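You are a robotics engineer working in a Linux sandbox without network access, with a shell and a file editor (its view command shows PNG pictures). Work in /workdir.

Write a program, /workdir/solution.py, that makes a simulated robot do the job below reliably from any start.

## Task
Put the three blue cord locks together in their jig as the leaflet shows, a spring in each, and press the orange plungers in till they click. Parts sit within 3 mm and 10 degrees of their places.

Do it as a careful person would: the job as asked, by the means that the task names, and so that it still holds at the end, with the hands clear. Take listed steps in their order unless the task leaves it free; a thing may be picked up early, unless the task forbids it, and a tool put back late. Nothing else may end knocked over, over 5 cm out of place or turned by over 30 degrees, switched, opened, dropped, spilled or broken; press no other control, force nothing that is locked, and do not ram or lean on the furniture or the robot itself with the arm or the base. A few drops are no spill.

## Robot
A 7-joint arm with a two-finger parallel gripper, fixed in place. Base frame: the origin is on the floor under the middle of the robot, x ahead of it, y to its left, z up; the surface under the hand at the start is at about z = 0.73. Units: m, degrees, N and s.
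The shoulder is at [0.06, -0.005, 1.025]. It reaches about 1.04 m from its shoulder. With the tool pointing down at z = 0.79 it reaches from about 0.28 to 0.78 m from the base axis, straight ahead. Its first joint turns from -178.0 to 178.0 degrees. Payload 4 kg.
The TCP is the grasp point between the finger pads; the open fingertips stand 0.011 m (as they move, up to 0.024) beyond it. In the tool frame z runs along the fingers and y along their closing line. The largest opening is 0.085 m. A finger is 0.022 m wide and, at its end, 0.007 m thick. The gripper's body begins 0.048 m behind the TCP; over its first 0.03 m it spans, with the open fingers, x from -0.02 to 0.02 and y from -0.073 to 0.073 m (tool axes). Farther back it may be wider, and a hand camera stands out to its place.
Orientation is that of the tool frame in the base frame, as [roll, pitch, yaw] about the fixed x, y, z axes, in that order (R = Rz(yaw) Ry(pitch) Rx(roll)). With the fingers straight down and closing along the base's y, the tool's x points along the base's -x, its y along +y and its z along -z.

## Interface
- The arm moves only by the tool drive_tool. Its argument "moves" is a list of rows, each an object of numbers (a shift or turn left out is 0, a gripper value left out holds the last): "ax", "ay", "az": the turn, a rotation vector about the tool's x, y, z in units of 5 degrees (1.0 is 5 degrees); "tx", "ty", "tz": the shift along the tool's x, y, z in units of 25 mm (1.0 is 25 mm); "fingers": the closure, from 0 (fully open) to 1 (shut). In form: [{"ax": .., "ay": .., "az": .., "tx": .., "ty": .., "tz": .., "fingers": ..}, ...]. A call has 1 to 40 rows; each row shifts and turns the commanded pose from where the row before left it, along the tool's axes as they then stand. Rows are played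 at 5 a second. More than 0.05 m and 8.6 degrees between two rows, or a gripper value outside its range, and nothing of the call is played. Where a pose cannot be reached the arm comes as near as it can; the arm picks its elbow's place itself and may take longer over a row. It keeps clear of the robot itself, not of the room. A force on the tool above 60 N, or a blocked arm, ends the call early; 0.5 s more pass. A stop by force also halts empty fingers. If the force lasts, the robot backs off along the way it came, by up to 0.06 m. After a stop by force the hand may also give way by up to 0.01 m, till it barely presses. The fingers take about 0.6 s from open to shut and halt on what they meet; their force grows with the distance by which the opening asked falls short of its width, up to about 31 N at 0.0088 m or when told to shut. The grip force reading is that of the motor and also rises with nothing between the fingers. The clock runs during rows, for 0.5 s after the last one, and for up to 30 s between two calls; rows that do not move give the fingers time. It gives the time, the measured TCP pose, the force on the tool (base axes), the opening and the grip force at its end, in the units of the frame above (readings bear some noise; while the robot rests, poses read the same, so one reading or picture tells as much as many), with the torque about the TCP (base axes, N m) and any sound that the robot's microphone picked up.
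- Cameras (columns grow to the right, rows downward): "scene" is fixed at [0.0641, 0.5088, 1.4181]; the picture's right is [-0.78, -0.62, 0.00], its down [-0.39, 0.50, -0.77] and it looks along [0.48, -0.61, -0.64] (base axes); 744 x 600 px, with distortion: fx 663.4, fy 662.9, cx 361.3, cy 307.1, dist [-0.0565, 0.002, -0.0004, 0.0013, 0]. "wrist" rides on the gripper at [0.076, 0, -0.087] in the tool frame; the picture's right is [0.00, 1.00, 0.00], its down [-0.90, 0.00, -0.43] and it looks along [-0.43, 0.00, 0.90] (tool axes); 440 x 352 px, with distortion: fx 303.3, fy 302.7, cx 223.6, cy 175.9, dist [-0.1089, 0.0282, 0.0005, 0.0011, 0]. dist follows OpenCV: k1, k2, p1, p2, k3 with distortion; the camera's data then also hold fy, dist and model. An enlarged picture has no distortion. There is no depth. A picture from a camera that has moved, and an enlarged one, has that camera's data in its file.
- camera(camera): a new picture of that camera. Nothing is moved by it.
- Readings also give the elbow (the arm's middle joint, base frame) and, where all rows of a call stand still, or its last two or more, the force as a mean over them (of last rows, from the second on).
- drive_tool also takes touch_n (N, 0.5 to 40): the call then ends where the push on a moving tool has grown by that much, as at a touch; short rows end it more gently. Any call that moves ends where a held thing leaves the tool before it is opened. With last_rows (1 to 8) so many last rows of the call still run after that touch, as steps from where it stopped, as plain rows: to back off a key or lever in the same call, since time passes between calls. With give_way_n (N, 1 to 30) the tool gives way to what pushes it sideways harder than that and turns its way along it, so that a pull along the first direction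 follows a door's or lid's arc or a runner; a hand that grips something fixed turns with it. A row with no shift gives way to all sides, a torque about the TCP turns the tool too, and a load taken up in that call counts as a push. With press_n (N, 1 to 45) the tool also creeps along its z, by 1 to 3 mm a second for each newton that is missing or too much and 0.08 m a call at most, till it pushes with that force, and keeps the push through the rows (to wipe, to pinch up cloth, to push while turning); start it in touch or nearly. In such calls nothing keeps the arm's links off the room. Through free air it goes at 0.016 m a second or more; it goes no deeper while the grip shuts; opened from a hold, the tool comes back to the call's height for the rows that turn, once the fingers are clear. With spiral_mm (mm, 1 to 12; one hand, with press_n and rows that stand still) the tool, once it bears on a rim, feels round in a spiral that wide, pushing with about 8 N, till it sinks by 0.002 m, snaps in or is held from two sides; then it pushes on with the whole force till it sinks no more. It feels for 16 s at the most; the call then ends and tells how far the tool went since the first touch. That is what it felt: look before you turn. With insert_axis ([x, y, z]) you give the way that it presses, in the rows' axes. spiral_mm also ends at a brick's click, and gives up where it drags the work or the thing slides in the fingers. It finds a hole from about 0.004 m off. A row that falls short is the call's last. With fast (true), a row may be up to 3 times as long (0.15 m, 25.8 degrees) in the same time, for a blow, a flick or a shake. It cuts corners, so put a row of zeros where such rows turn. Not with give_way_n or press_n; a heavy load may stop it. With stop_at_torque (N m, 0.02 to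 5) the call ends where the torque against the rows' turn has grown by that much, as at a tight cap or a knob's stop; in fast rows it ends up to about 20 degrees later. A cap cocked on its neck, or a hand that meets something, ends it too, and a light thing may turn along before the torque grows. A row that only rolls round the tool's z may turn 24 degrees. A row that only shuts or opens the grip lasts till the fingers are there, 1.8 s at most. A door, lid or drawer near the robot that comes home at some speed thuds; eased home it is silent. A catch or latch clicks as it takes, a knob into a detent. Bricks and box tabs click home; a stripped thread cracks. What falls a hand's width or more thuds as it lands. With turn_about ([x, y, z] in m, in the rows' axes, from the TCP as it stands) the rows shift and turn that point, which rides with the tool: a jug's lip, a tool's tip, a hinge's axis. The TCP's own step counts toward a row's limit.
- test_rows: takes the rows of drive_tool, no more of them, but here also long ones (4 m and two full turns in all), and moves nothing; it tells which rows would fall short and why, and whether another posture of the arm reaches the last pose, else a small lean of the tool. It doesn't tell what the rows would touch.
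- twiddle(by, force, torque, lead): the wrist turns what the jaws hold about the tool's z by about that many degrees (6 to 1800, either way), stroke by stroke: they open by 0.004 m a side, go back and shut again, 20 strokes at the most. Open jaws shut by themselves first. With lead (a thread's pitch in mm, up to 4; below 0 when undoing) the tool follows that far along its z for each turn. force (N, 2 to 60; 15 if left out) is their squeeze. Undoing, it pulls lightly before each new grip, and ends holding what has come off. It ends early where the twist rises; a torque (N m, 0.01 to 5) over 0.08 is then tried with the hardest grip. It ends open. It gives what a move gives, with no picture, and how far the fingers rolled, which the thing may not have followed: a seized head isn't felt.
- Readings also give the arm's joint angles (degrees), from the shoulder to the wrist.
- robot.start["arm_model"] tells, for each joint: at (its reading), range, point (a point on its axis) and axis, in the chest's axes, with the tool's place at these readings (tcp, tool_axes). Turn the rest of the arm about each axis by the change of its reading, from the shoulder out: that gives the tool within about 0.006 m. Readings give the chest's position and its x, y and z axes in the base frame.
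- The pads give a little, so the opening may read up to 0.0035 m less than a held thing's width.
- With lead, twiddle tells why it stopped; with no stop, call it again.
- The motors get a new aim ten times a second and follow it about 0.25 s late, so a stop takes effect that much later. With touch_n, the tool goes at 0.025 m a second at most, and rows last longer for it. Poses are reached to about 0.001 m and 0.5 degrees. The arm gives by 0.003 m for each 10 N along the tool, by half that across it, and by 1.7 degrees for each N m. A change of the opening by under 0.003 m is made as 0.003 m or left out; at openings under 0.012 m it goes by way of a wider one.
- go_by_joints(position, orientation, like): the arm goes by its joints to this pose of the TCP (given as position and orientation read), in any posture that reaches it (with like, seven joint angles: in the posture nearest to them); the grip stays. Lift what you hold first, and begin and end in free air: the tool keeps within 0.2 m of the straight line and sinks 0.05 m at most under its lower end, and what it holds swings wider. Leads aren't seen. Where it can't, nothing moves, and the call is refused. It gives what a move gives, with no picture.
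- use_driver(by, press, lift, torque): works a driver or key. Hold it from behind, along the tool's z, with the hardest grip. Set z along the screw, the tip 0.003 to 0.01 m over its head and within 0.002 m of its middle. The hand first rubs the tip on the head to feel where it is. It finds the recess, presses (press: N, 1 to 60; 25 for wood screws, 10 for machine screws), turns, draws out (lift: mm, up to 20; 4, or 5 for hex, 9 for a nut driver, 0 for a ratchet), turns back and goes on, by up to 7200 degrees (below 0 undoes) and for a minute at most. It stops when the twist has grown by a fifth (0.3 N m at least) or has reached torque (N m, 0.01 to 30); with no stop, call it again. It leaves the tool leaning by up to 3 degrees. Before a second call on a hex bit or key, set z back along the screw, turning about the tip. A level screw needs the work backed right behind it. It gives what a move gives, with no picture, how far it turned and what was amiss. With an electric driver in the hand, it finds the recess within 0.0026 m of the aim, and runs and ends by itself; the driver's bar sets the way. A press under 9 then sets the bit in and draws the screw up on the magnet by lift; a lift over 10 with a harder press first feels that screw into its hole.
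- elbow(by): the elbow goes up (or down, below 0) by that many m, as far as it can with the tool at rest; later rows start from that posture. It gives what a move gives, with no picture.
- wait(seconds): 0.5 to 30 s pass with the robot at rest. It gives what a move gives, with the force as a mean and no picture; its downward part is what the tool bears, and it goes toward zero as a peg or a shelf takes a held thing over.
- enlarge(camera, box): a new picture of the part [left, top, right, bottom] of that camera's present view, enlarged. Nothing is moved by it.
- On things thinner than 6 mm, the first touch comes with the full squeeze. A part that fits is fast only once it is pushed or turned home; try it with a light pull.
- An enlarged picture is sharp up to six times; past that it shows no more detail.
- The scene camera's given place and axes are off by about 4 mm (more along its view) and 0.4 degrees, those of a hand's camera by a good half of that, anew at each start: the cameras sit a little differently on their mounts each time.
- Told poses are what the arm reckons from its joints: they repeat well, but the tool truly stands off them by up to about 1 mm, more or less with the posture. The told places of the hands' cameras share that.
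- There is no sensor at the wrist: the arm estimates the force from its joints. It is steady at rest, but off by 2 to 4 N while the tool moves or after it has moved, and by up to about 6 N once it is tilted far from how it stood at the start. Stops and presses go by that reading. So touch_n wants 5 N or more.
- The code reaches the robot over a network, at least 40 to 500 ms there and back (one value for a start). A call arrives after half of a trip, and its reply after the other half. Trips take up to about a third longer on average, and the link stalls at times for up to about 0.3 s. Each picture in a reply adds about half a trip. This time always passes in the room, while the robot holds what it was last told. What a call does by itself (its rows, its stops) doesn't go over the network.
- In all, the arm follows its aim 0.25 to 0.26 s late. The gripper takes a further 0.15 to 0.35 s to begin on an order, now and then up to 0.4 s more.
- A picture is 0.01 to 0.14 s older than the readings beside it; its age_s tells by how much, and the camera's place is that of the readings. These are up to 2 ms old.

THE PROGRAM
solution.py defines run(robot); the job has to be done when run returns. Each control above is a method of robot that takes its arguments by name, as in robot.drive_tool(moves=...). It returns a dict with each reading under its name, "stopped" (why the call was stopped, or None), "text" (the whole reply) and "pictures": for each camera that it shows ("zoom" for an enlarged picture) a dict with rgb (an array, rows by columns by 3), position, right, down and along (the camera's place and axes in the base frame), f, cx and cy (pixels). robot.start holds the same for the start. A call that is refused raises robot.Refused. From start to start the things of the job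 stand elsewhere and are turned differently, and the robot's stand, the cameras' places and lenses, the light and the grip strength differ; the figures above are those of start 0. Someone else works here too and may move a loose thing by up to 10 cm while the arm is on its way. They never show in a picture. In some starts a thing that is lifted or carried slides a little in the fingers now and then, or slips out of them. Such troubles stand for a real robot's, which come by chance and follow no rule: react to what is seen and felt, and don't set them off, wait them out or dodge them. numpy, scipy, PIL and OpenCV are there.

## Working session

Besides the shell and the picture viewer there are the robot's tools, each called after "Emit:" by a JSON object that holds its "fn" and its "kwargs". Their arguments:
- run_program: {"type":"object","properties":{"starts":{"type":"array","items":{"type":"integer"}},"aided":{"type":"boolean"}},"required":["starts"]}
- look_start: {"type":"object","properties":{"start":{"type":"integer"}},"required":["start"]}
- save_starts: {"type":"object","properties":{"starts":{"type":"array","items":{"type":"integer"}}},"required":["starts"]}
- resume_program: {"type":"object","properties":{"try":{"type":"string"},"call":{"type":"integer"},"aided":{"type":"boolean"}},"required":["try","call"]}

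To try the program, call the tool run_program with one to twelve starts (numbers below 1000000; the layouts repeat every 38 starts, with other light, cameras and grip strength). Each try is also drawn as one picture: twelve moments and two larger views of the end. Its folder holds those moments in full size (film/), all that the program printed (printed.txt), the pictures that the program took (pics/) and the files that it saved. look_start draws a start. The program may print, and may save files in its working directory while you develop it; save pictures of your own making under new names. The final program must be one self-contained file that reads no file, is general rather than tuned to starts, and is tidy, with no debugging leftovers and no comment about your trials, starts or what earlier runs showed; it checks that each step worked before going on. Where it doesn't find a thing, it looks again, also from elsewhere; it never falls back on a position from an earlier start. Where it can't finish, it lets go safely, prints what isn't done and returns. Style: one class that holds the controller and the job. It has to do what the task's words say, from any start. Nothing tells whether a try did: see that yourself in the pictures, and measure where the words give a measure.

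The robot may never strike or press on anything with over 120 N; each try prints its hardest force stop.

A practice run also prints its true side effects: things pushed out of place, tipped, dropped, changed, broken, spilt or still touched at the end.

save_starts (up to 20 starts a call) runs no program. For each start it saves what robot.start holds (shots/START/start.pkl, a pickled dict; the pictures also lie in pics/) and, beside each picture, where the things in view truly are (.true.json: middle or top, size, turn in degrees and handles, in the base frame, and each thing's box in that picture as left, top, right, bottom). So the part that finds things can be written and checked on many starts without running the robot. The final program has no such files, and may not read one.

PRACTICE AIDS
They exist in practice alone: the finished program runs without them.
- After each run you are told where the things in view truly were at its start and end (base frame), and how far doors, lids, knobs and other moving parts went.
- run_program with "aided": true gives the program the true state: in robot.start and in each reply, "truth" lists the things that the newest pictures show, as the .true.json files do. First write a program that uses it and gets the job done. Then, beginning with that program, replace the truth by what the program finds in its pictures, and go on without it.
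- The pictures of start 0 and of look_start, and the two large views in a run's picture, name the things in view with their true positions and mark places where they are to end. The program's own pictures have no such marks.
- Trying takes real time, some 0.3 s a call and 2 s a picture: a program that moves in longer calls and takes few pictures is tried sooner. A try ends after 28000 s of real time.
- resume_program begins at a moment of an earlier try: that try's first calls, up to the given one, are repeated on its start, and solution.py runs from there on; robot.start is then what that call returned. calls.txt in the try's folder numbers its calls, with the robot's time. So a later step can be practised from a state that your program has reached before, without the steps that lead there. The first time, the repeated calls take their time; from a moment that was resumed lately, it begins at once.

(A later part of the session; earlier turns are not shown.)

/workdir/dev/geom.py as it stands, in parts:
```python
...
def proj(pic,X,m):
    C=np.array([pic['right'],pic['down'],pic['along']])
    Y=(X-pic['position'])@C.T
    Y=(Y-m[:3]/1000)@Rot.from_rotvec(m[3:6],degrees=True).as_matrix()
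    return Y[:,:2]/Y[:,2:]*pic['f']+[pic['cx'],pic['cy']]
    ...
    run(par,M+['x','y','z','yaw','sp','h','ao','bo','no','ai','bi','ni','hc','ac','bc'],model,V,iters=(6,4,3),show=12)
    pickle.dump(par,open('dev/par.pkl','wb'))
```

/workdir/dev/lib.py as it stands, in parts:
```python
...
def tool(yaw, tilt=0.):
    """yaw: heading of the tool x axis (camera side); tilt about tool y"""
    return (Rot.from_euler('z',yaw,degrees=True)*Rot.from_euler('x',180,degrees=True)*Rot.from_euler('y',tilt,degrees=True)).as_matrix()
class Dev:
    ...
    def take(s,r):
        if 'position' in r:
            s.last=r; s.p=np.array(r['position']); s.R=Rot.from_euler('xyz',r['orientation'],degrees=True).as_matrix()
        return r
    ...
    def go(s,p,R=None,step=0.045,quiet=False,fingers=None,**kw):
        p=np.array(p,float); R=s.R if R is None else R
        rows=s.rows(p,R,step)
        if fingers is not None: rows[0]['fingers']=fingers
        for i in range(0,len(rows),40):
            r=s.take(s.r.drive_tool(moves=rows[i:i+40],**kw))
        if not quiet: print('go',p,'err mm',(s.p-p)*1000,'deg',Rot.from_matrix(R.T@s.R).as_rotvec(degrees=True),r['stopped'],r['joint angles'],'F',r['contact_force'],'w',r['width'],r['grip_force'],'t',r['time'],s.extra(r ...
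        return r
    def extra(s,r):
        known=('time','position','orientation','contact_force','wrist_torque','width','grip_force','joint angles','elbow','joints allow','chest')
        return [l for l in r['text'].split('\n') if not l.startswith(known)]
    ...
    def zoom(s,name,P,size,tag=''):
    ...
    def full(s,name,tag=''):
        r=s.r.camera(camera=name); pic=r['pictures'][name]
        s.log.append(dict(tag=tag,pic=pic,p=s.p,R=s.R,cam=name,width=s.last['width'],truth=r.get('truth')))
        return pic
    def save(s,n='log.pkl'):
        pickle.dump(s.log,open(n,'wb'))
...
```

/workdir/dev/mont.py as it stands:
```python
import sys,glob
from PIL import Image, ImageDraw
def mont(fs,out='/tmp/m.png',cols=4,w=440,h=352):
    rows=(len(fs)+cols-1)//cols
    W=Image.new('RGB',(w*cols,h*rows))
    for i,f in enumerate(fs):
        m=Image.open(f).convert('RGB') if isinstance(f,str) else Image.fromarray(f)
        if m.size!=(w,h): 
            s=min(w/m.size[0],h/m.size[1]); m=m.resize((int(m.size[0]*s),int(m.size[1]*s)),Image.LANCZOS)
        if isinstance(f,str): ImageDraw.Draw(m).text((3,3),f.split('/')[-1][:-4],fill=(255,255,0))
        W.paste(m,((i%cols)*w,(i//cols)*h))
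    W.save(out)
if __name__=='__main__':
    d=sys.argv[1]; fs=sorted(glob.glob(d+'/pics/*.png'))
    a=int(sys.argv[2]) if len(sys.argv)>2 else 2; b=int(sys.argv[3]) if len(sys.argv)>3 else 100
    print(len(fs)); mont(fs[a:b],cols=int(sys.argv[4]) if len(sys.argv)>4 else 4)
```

View /tmp/m.png

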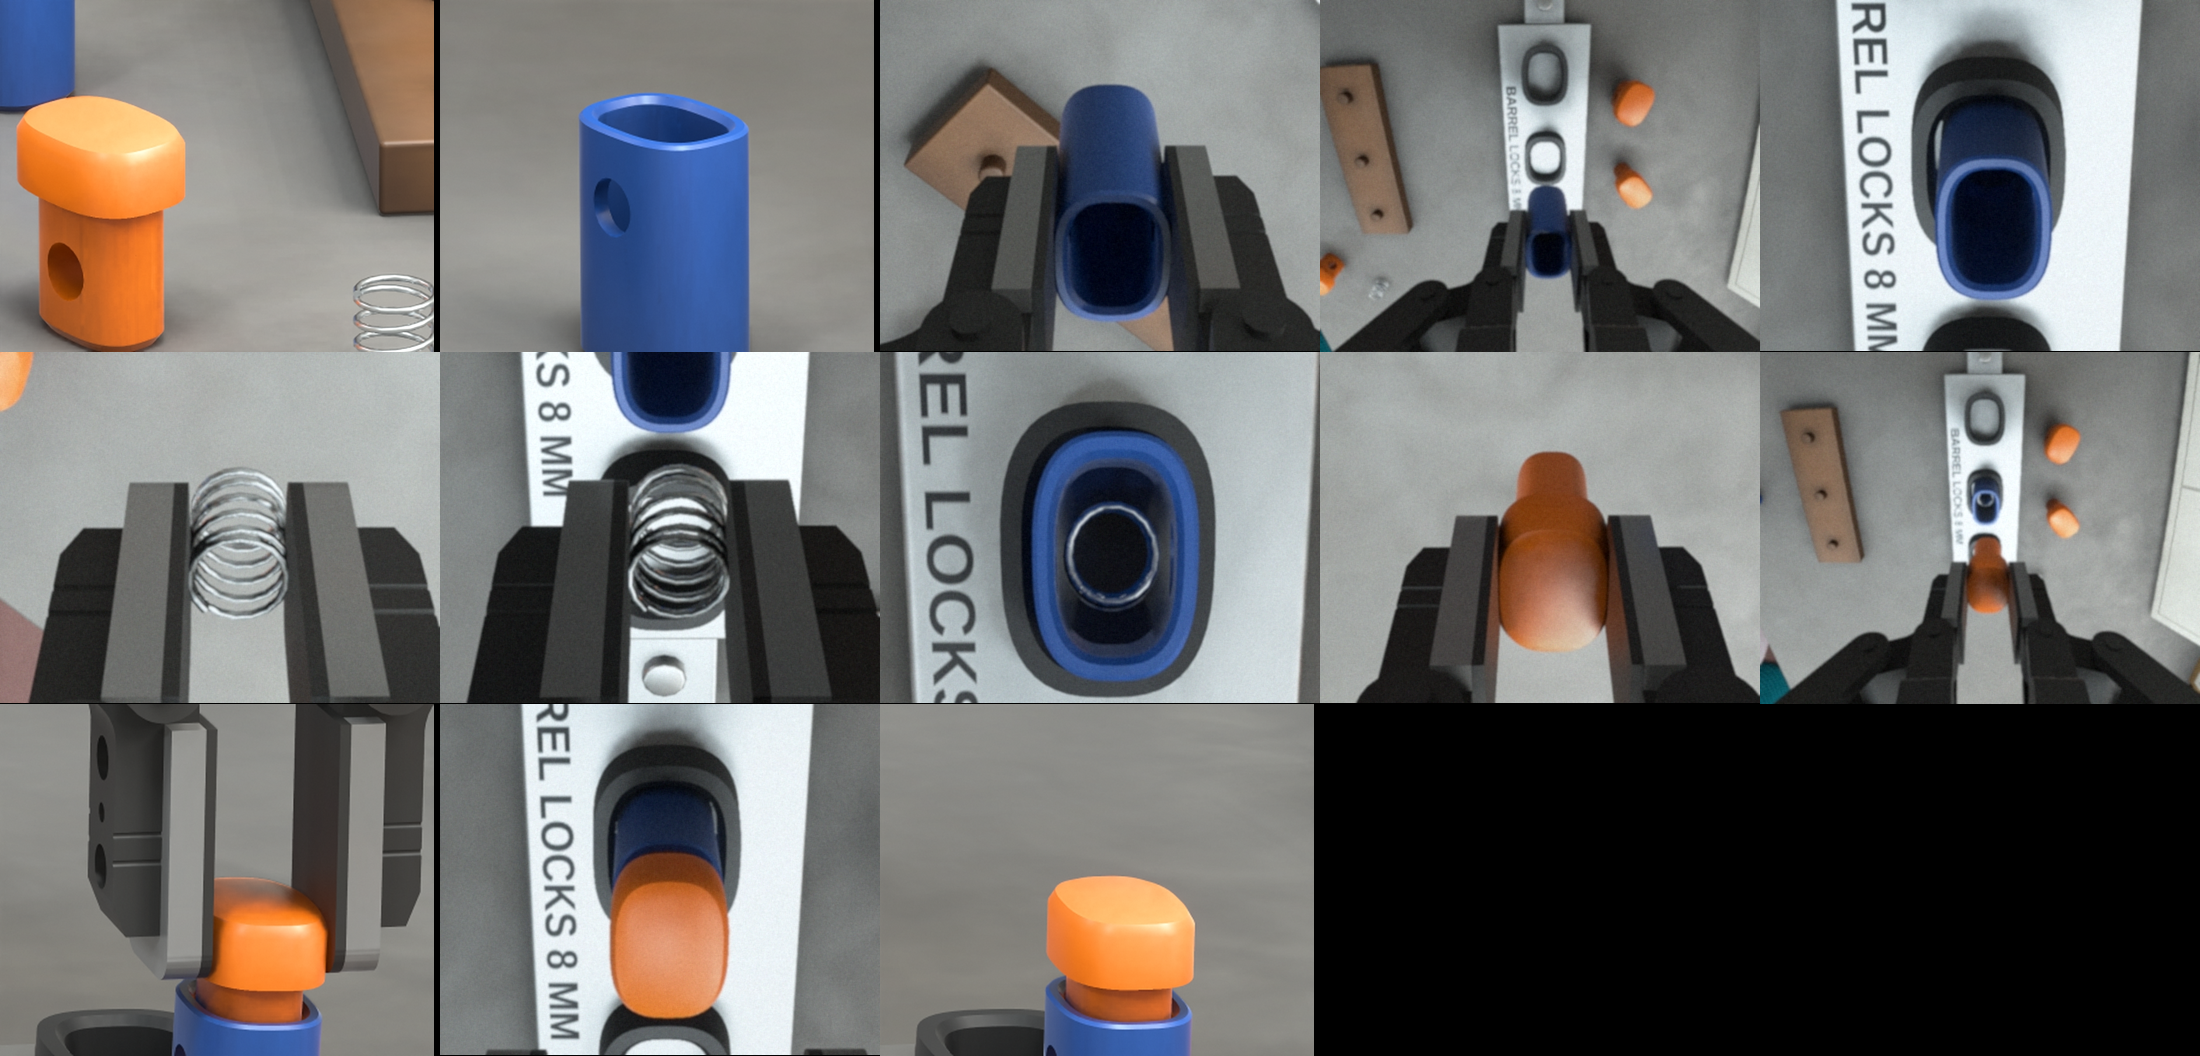

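```bash
cd /workdir; cat > dev/grid.py <<'EOF'
from lib import *
import cv2
from PIL import Image
L=pickle.load(open('runs/008_start7/log.pkl','rb'))
ims=[]
for i,ax in ((0,1),(1,1),(3,0)):
    l=L[i]; c=l['pic']; im=(255*(c['rgb']/255.)**.6).astype(np.uint8).copy()
    def pr(X):
        d=l['p']+l['R']@X-c['position']; return (int(c['cx']+c['f']*(d@c['right'])/(d@c['along'])),int(c['cy']+c['f']*(d@c['down'])/(d@c['along'])))
    for a in range(-100,101,20):
        for z in range(-220,41,20):
            X=np.zeros(3);X[ax]=a/1000;X[2]=z/1000
            cv2.circle(im,pr(X),2,(255,0,0) if a and z else (0,255,0),-1)
            if a==-100: cv2.putText(im,str(z),pr(X),0,.4,(255,255,0))
            if z==40: cv2.putText(im,str(a),pr(X),0,.4,(255,255,0))
    ims.append(im[:,90:660])
Image.fromarray(np.hstack(ims)).save('/tmp/m.png')
EOF
python3 dev/grid.py
```

```text
(no output)
```

View /tmp/m.png

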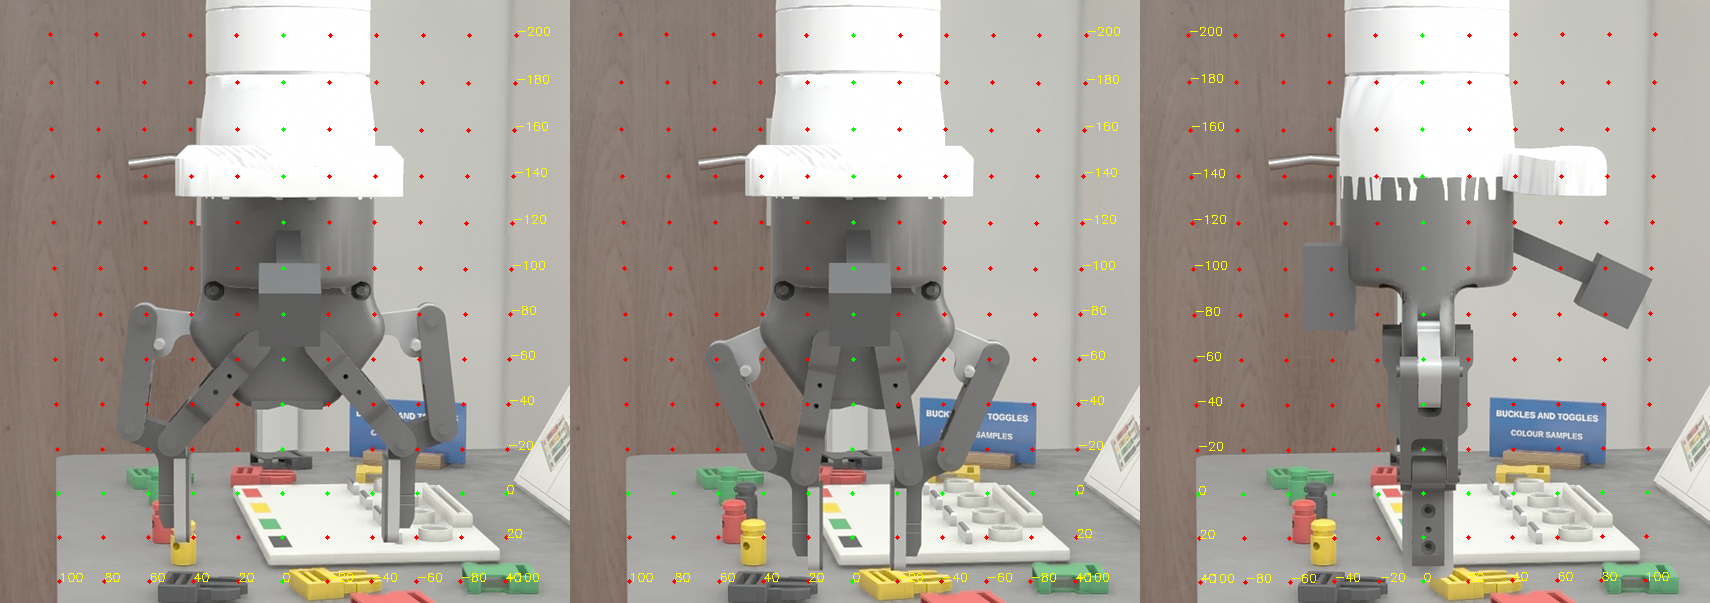

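```bash
cd /workdir
cat > solution.py <<'EOF'
import sys; sys.path.insert(0,'/workdir/dev')
from lib import *
import json
def run(robot):
    d=Dev(robot); s=np.sign(robot.start['joint angles'][6])
    truth=robot.start['truth']; truth=truth['things'] if isinstance(truth,dict) else truth
    parts=[t for t in truth if t['name'] in('lock barrel','barrel spring','barrel plunger')]
    seen={}
    for t in parts: seen[tuple(t['centre'])]=t
    parts=list(seen.values())
    def box(b,tag):
        r=robot.enlarge(camera='wrist',box=b); d.log.append(dict(tag=tag,pic=r['pictures']['zoom'],p=d.p,R=d.R,box=b,truth=r.get('truth'),width=d.last['width']))
    az0=np.degrees(np.arctan2(d.p[1],d.p[0]))
    d.go([d.p[0],d.p[1],1.05],tool(s*(130)+az0*0.5),quiet=True)
    d.go([d.p[0],d.p[1],1.05],tool(s*(90)+az0),quiet=True)
    azs=np.array([-36,-18,0,18,36])*(1 if az0<0 else -1)
    for az in azs:
        R=tool(az+s*90,15); C=np.array([0.06+0.55*np.cos(np.radians(az)),0.55*np.sin(np.radians(az)),1.15])
        r=d.go(C-R@[0.076,0,-0.087],R,quiet=True)
        if d.extra(r): print(az,d.extra(r))
        box([0,0,275,220],'tile'); box([165,0,440,220],'tile')
        for t in parts:
            c=t['centre']
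            if abs(np.degrees(np.arctan2(c[1],c[0]-.06))-az)<=9:
                try: d.zoom('wrist',c,0.075 if 'spring' not in t['name'] else 0.06,'far '+t['name'])
                except Exception as e: print(e)
    for t in sorted(parts,key=lambda t:t['centre'][1]*np.sign(az0)):
        c=np.array(t['centre']); az=np.degrees(np.arctan2(c[1],c[0]-.06)); rr=np.hypot(c[0]-.06,c[1])
        if rr>0.69: continue
        r=d.go(c+[0,0,0.1],tool(az+s*90),quiet=True)
        if d.extra(r): print(c,d.extra(r))
        d.zoom('wrist',c,0.06 if 'spring' not in t['name'] else 0.04,'near '+t['name'])
    d.log.append(dict(tag='start',truth=truth,start={k:v for k,v in robot.start.items() if k!='pictures'}))
    d.save()
EOF
```

```text
(no output)
```

Emit:
{"fn": "run_program", "kwargs": {"starts": [6,10,29,32,33,11], "aided": true}}

```text
start 6: the program ran to its end; ended at 26 s after 36 calls; force stops 0; side effects: none; picture: runs/009_start6/film.png
truly, at the start (base frame, m): lock barrel middle [0.613, 0.25, 0.748], turned -28.0 degrees; barrel spring middle [0.562, 0.193, 0.738], turned 83.0 degrees; lock barrel middle [0.688, -0.022, 0.748], turned -167.0 degrees; barrel spring middle [0.867, -0.185, 0.738], turned -114.0 degrees; lock barrel middle [0.83, 0.33, 0.748], turned -50.0 degrees; barrel spring middle [0.779, 0.02, 0.746], turned 166.0 degrees; barrel plunger middle [0.585, -0.171, 0.746], turned -167.0 degrees; barrel plunger middle [0.55, 0.052, 0.746], turned -61.0 degrees; barrel plunger middle [0.747, -0.117, 0.746], turned -166.0 degrees; peg block middle [0.628, 0.03, 0.739], turned -90.0 degrees
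truly, at the end (base frame, m): lock barrel middle [0.613, 0.25, 0.748], turned -28.0 degrees; barrel spring middle [0.562, 0.193, 0.738], turned 83.0 degrees; lock barrel middle [0.688, -0.022, 0.748], turned -167.0 degrees; barrel spring middle [0.867, -0.185, 0.738], turned -114.0 degrees; lock barrel middle [0.83, 0.33, 0.748], turned -50.0 degrees; barrel spring middle [0.779, 0.02, 0.746], turned 166.0 degrees; barrel plunger middle [0.585, -0.171, 0.746], turned -167.0 degrees; barrel plunger middle [0.55, 0.052, 0.746], turned -61.0 degrees; barrel plunger middle [0.747, -0.117, 0.746], turned -166.0 degrees; peg block middle [0.628, 0.03, 0.739], turned -90.0 degrees

start 10: the program ran to its end; ended at 35 s after 40 calls; force stops 0; side effects: none; picture: runs/009_start10/film.png
truly, at the start (base frame, m): lock barrel middle [0.791, -0.03, 0.748], turned 23.0 degrees; barrel spring middle [0.487, 0.133, 0.738], turned 114.0 degrees; lock barrel middle [0.543, -0.133, 0.748], turned 137.0 degrees; barrel spring middle [0.662, -0.143, 0.736], turned -5.0 degrees; lock barrel middle [0.446, -0.087, 0.748], turned 8.0 degrees; barrel spring middle [0.627, -0.218, 0.738], turned 174.0 degrees; barrel plunger middle [0.717, -0.254, 0.746], turned 50.0 degrees; barrel plunger middle [0.74, -0.056, 0.746], turned 51.0 degrees; barrel plunger middle [0.449, -0.157, 0.746], turned -95.0 degrees
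truly, at the end (base frame, m): lock barrel middle [0.791, -0.03, 0.748], turned 23.0 degrees; barrel spring middle [0.487, 0.133, 0.738], turned 114.0 degrees; lock barrel middle [0.543, -0.133, 0.748], turned 137.0 degrees; barrel spring middle [0.662, -0.143, 0.736], turned -5.0 degrees; lock barrel middle [0.446, -0.087, 0.748], turned 8.0 degrees; barrel spring middle [0.627, -0.218, 0.738], turned 174.0 degrees; barrel plunger middle [0.717, -0.254, 0.746], turned 50.0 degrees; barrel plunger middle [0.74, -0.056, 0.746], turned 51.0 degrees; barrel plunger middle [0.449, -0.157, 0.746], turned -95.0 degrees; peg block middle [0.528, -0.02, 0.739], turned -90.0 degrees; box of d rings middle [0.968, -0.232, 0.83], turned -87.0 degrees; box of cord ends middle [0.968, -0.232, 0.79], turned -92.0 degrees; box of barrels middle [0.968, -0.232, 0.75], turned -90.0 degrees; box of eyelets middle [0.968, -0.315, 0.83], turned -91.0 degrees; box of sliders middle [0.968, -0.315, 0.79], turned -88.0 degrees; box of plungers middle [0.968, -0.315, 0.75], turned -89.0 degrees

start 29: the program ran to its end; ended at 27 s after 44 calls; force stops 0; side effects: none; picture: runs/009_start29/film.png
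truly, at the start (base frame, m): lock barrel middle [0.699, 0.091, 0.748], turned -46.0 degrees; barrel spring middle [0.605, 0.005, 0.746], turned 106.0 degrees; lock barrel middle [0.575, 0.325, 0.748], turned -119.0 degrees; barrel spring middle [0.556, -0.041, 0.738], turned -62.0 degrees; lock barrel middle [0.668, -0.006, 0.748], turned -69.0 degrees; barrel spring middle [0.509, -0.209, 0.738], turned -18.0 degrees; barrel plunger middle [0.598, -0.147, 0.746], turned -93.0 degrees; barrel plunger middle [0.46, -0.086, 0.746], turned -88.0 degrees; barrel plunger middle [0.664, -0.132, 0.746], turned -121.0 degrees; peg block middle [0.478, 0.03, 0.739], turned -90.0 degrees; barrel lock leaflet middle [0.843, 0.114, 0.863], turned -86.0 degrees
truly, at the end (base frame, m): lock barrel middle [0.699, 0.091, 0.748], turned -46.0 degrees; barrel spring middle [0.605, 0.005, 0.746], turned 106.0 degrees; lock barrel middle [0.575, 0.325, 0.748], turned -119.0 degrees; barrel spring middle [0.556, -0.041, 0.738], turned -62.0 degrees; lock barrel middle [0.668, -0.006, 0.748], turned -69.0 degrees; barrel spring middle [0.509, -0.209, 0.738], turned -18.0 degrees; barrel plunger middle [0.598, -0.147, 0.746], turned -93.0 degrees; barrel plunger middle [0.46, -0.086, 0.746], turned -88.0 degrees; barrel plunger middle [0.664, -0.132, 0.746], turned -121.0 degrees; red buckle socket middle [0.583, 0.448, 0.736], turned -82.0 degrees; yellow buckle clip middle [0.556, 0.531, 0.736], turned -80.0 degrees; black buckle clip middle [0.461, 0.524, 0.736], turned -102.0 degrees; peg block middle [0.478, 0.03, 0.739], turned -90.0 degrees; barrel lock leaflet middle [0.843, 0.114, 0.863], turned -86.0 degrees; yellow webbing roll middle [0.918, 0.415, 0.767], turned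 0.0 degrees; red webbing roll middle [0.918, 0.42, 0.742], turned 0.0 degrees

start 32: the program ran to its end; ended at 37 s after 38 calls; force stops 0; side effects: none; picture: runs/009_start32/film.png
truly, at the start (base frame, m): lock barrel middle [0.604, 0.17, 0.748], turned 105.0 degrees; barrel spring middle [0.583, -0.113, 0.736], turned 81.0 degrees; lock barrel middle [0.669, 0.121, 0.748], turned 59.0 degrees; barrel spring middle [0.777, -0.131, 0.738], turned 66.0 degrees; lock barrel middle [0.826, 0.139, 0.748], turned 84.0 degrees; barrel spring middle [0.696, 0.034, 0.738], turned 146.0 degrees; barrel plunger middle [0.66, -0.242, 0.746], turned 125.0 degrees; barrel plunger middle [0.817, -0.063, 0.746], turned 164.0 degrees; barrel plunger middle [0.55, 0.02, 0.746], turned -59.0 degrees; peg block middle [0.625, -0.117, 0.739], turned -104.0 degrees
truly, at the end (base frame, m): lock barrel middle [0.604, 0.17, 0.748], turned 105.0 degrees; barrel spring middle [0.583, -0.113, 0.736], turned 81.0 degrees; lock barrel middle [0.669, 0.121, 0.748], turned 59.0 degrees; barrel spring middle [0.777, -0.131, 0.738], turned 66.0 degrees; lock barrel middle [0.826, 0.139, 0.748], turned 84.0 degrees; barrel spring middle [0.696, 0.034, 0.738], turned 146.0 degrees; barrel plunger middle [0.66, -0.242, 0.746], turned 125.0 degrees; barrel plunger middle [0.817, -0.063, 0.746], turned 164.0 degrees; barrel plunger middle [0.55, 0.02, 0.746], turned -59.0 degrees; peg block middle [0.625, -0.117, 0.739], turned -104.0 degrees; box of d rings middle [1.068, -0.232, 0.83], turned -87.0 degrees; box of cord ends middle [1.068, -0.232, 0.79], turned -92.0 degrees; box of eyelets middle [1.068, -0.315, 0.83], turned -91.0 degrees; box of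 sliders middle [1.068, -0.315, 0.79], turned -88.0 degrees; box of barrels middle [1.068, -0.232, 0.75], turned -90.0 degrees; box of plungers middle [1.068, -0.315, 0.75], turned -89.0 degrees

start 33: the program ran to its end; ended at 26 s after 40 calls; force stops 0; side effects: none; picture: runs/009_start33/film.png
truly, at the start (base frame, m): lock barrel middle [0.775, 0.156, 0.748], turned -107.0 degrees; barrel spring middle [0.634, 0.295, 0.738], turned -52.0 degrees; lock barrel middle [0.644, -0.039, 0.748], turned -154.0 degrees; barrel spring middle [0.709, 0.164, 0.744], turned 178.0 degrees; lock barrel middle [0.686, 0.274, 0.748], turned -106.0 degrees; barrel spring middle [0.811, 0.265, 0.738], turned -66.0 degrees; barrel plunger middle [0.632, 0.091, 0.746], turned 174.0 degrees; barrel plunger middle [0.516, 0.099, 0.746], turned -79.0 degrees; barrel plunger middle [0.587, 0.186, 0.746], turned -21.0 degrees
truly, at the end (base frame, m): lock barrel middle [0.775, 0.156, 0.748], turned -107.0 degrees; barrel spring middle [0.634, 0.295, 0.738], turned -52.0 degrees; lock barrel middle [0.644, -0.039, 0.748], turned -154.0 degrees; barrel spring middle [0.709, 0.164, 0.744], turned 178.0 degrees; lock barrel middle [0.686, 0.274, 0.748], turned -106.0 degrees; barrel spring middle [0.811, 0.265, 0.738], turned -66.0 degrees; barrel plunger middle [0.632, 0.091, 0.746], turned 174.0 degrees; barrel plunger middle [0.516, 0.099, 0.746], turned -79.0 degrees; barrel plunger middle [0.587, 0.186, 0.746], turned -21.0 degrees; peg block middle [0.578, 0.08, 0.739], turned -90.0 degrees; barrel lock leaflet middle [0.952, 0.156, 0.863], turned -93.0 degrees; box of d rings middle [1.018, -0.132, 0.83], turned -87.0 degrees; box of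 cord ends middle [1.018, -0.132, 0.79], turned -92.0 degrees; box of barrels middle [1.018, -0.132, 0.75], turned -90.0 degrees; box of eyelets middle [1.018, -0.215, 0.83], turned -91.0 degrees; box of sliders middle [1.018, -0.215, 0.79], turned -88.0 degrees

start 11: the program ran to its end; ended at 26 s after 42 calls; force stops 0; side effects: none; picture: runs/009_start11/film.png
truly, at the start (base frame, m): lock barrel middle [0.527, 0.18, 0.748], turned 60.0 degrees; barrel spring middle [0.671, 0.253, 0.738], turned 119.0 degrees; lock barrel middle [0.462, 0.367, 0.748], turned 48.0 degrees; barrel spring middle [0.585, 0.138, 0.746], turned 41.0 degrees; lock barrel middle [0.534, -0.008, 0.748], turned -64.0 degrees; barrel spring middle [0.616, -0.044, 0.738], turned -69.0 degrees; barrel plunger middle [0.736, -0.187, 0.746], turned -128.0 degrees; barrel plunger middle [0.582, -0.088, 0.746], turned 129.0 degrees; barrel plunger middle [0.565, 0.07, 0.746], turned 59.0 degrees; peg block middle [0.478, 0.08, 0.739], turned -90.0 degrees; box of eyelets middle [0.918, -0.215, 0.83], turned -91.0 degrees
truly, at the end (base frame, m): lock barrel middle [0.527, 0.18, 0.748], turned 60.0 degrees; barrel spring middle [0.671, 0.253, 0.738], turned 119.0 degrees; lock barrel middle [0.462, 0.367, 0.748], turned 48.0 degrees; barrel spring middle [0.585, 0.138, 0.746], turned 41.0 degrees; lock barrel middle [0.534, -0.008, 0.748], turned -64.0 degrees; barrel spring middle [0.616, -0.044, 0.738], turned -69.0 degrees; barrel plunger middle [0.736, -0.187, 0.746], turned -128.0 degrees; barrel plunger middle [0.582, -0.088, 0.746], turned 129.0 degrees; barrel plunger middle [0.565, 0.07, 0.746], turned 59.0 degrees; peg block middle [0.478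, 0.08, 0.739], turned -90.0 degrees; box of d rings middle [0.918, -0.132, 0.83], turned -87.0 degrees; box of cord ends middle [0.918, -0.132, 0.79], turned -92.0 degrees; box of barrels middle [0.918, -0.132, 0.75], turned -90.0 degrees; box of eyelets middle [0.918, -0.215, 0.83], turned -91.0 degrees; box of sliders middle [0.918, -0.215, 0.79], turned -88.0 degrees; barrel lock leaflet middle [0.881, 0.137, 0.863], turned -91.0 degrees
```

```bash
cd /workdir; python3 -c "
import sys,pickle; sys.path.insert(0,'dev')
from mont import mont
ims=[]
for s in (33,29):
    L=pickle.load(open(f'runs/009_start{s}/log.pkl','rb'))
    T=[l['pic']['rgb'] for l in L if l['tag']=='tile']; ims+=T[2:10:2][:4]+[T[5]]
for s in (33,29,6,32,10,11):
    L=pickle.load(open(f'runs/009_start{s}/log.pkl','rb'))
    ims+=[l['pic']['rgb'] for l in L if 'spring' in l['tag'] and (abs(l['P'][2]-0.738)>0.001 or s==33 and 'far' in l['tag'])]
mont(ims[:25],cols=5,w=352,h=282)
"
```

```text
(no output)
```

View /tmp/m.png

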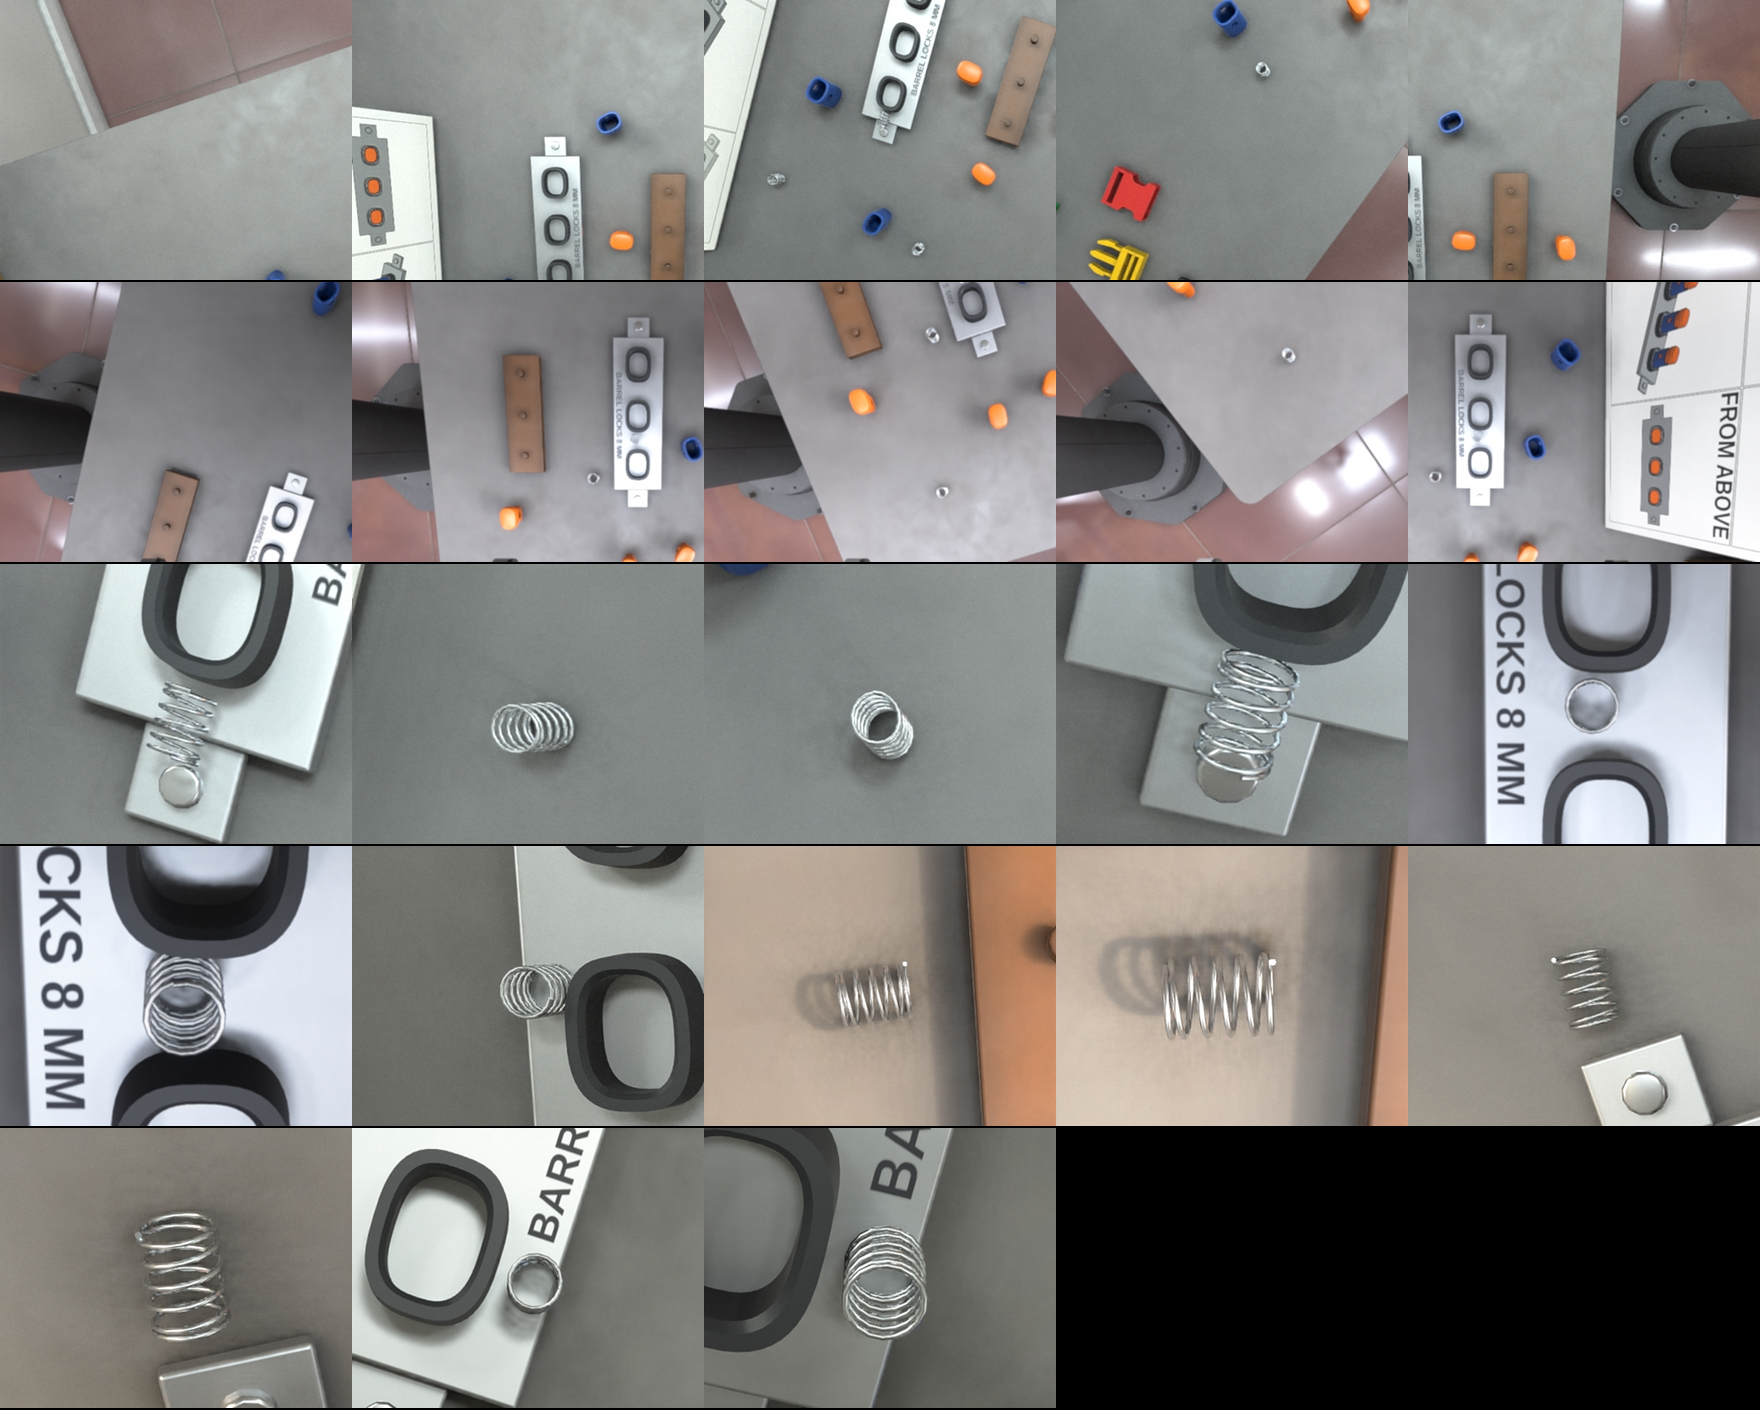

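```bash
cd /workdir; cat > dev/g4.py <<'EOF'
from geom import *
from scipy.optimize import minimize
par=pickle.load(open('dev/par.pkl','rb')); m=np.array([par['m%d'%i] for i in range(6)])
V=[L[i] for i in (44,49,52,47,48,45)]
def grain(g,s,eps=None):
    g=cv2.GaussianBlur(g,(0,0),.12*s); gx=cv2.Sobel(g,cv2.CV_32F,1,0); gy=cv2.Sobel(g,cv2.CV_32F,0,1)
    J=cv2.GaussianBlur(np.dstack([gx*gx-gy*gy,2*gx*gy,gx*gx+gy*gy]),(0,0),.25*s)
    e=np.percentile(J[...,2],93)*.3+1e-6
    return J[...,:2]/(J[...,2:]+e)
for l in V: l['s']=l['pic']['f']/np.linalg.norm(l['pic']['position']-l['P'])/1000; l['G']=grain(l['pic']['rgb'].mean(2).astype(np.float32),l['s'])
def helix(N,e,p0,r,z0,z1,ph,hand):
    u=np.linspace(0,N,200); z=np.interp(u,[0,e,N-e,N],[z0,z0+p0*e,z1-p0*e,z1]); a=hand*u*2*np.pi+ph
    return np.c_[r*np.cos(a),r*np.sin(a),z]
def sc(x,hand,V,draw=False):
    t=0; ims=[]
    for l in V:
        uv=proj(l['pic'],(helix(*x[:7],hand)+[x[7],x[8],730])/1000,m)
        im=np.zeros((351,440),np.uint8); cv2.polylines(im,[(uv*16).astype(np.int32)],False,255,max(1,int(.7*l['s'])),cv2.LINE_AA,4)
        sl=np.s_[50:310,140:310]
        G=grain(im[sl].astype(np.float32),l['s']); A=l['G'][sl]; t+=(G*A).sum()/np.sqrt((G*G).sum()*(A*A).sum())
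        if draw:
            o=cv2.resize(l['pic']['rgb'],None,fx=2,fy=2); cv2.polylines(o,[((uv*2+.5)*16).astype(np.int32)],False,(255,0,0),1,cv2.LINE_AA,4); ims.append(o[100:620,280:620])
    if draw: mont(ims,cols=6,w=340,h=520)
    return t/len(V)
res=[]
for hand in (1,-1):
  for N in (5.5,6,6.5):
    for ph in np.arange(12)*np.pi/6:
        x=[N,1,1.2,5.55,.45,15.55,ph,413.8,177]; res.append((sc(x,hand,V[:3]),hand,x))
res.sort(key=lambda r:-r[0]); best=[]
for s,hand,x in res[:3]:
    st=np.array([.2,.2,.4,.2,.3,.3,.4,.3,.3])
    r=minimize(lambda d:-sc(x+d*st,hand,V),np.zeros(9),method='Nelder-Mead',options=dict(initial_simplex=np.r_[np.zeros((1,9)),np.eye(9)],maxfev=400)); best.append((r.fun,hand,x+r.x*st)); print(best[-1])
f,hand,x=min(best,key=lambda b:b[0]); sc(x,hand,V,True)
# plate outline
for i in (4,28):
    pic=L[i]['pic']; xs,ys=np.meshgrid(np.arange(-130,130,.25),np.arange(-35,35,.25))
    uv=proj(pic,np.c_[607.6+ys.ravel(),-21+xs.ravel(),np.full(xs.size,738.)]/1000,m).astype(np.float32)
    im=cv2.remap(pic['rgb'],uv[:,0].reshape(xs.shape),uv[:,1].reshape(xs.shape),1)
    for k in range(-120,121,20): cv2.putText(im,str(k),((k+130)*4,12),0,.35,(255,0,0)); im[:20,(k+130)*4]=(255,0,0)
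    for k in range(-30,31,10): im[(k+35)*4,::6]=(255,0,0)
    if i==4: a=im
from PIL import Image
top=np.array(Image.open('/tmp/m.png')); b=np.hstack([a,im])[:,:top.shape[1]]
Image.fromarray(np.vstack([top,b])).save('/tmp/m.png')
EOF
time python3 dev/g4.py
```

```text
(np.float64(-0.8414483070373535), 1, array([  6.0402,   1.1012,   1.1603,   5.3128,   0.4976,  15.6431,   3.3857, 414.2203, 176.3815]))
(np.float64(-0.8445970416069031), 1, array([  5.9314,   1.0722,   1.2433,   5.3106,   0.6265,  15.7245,   4.0322, 414.1974, 176.3841]))
(np.float64(-0.8447530269622803), 1, array([  5.9288,   0.9182,   0.872 ,   5.2907,   0.5332,  15.5387,   3.8053, 414.1576, 176.3845]))
real	0m19.153s
user	0m18.956s
sys	0m0.282s
```

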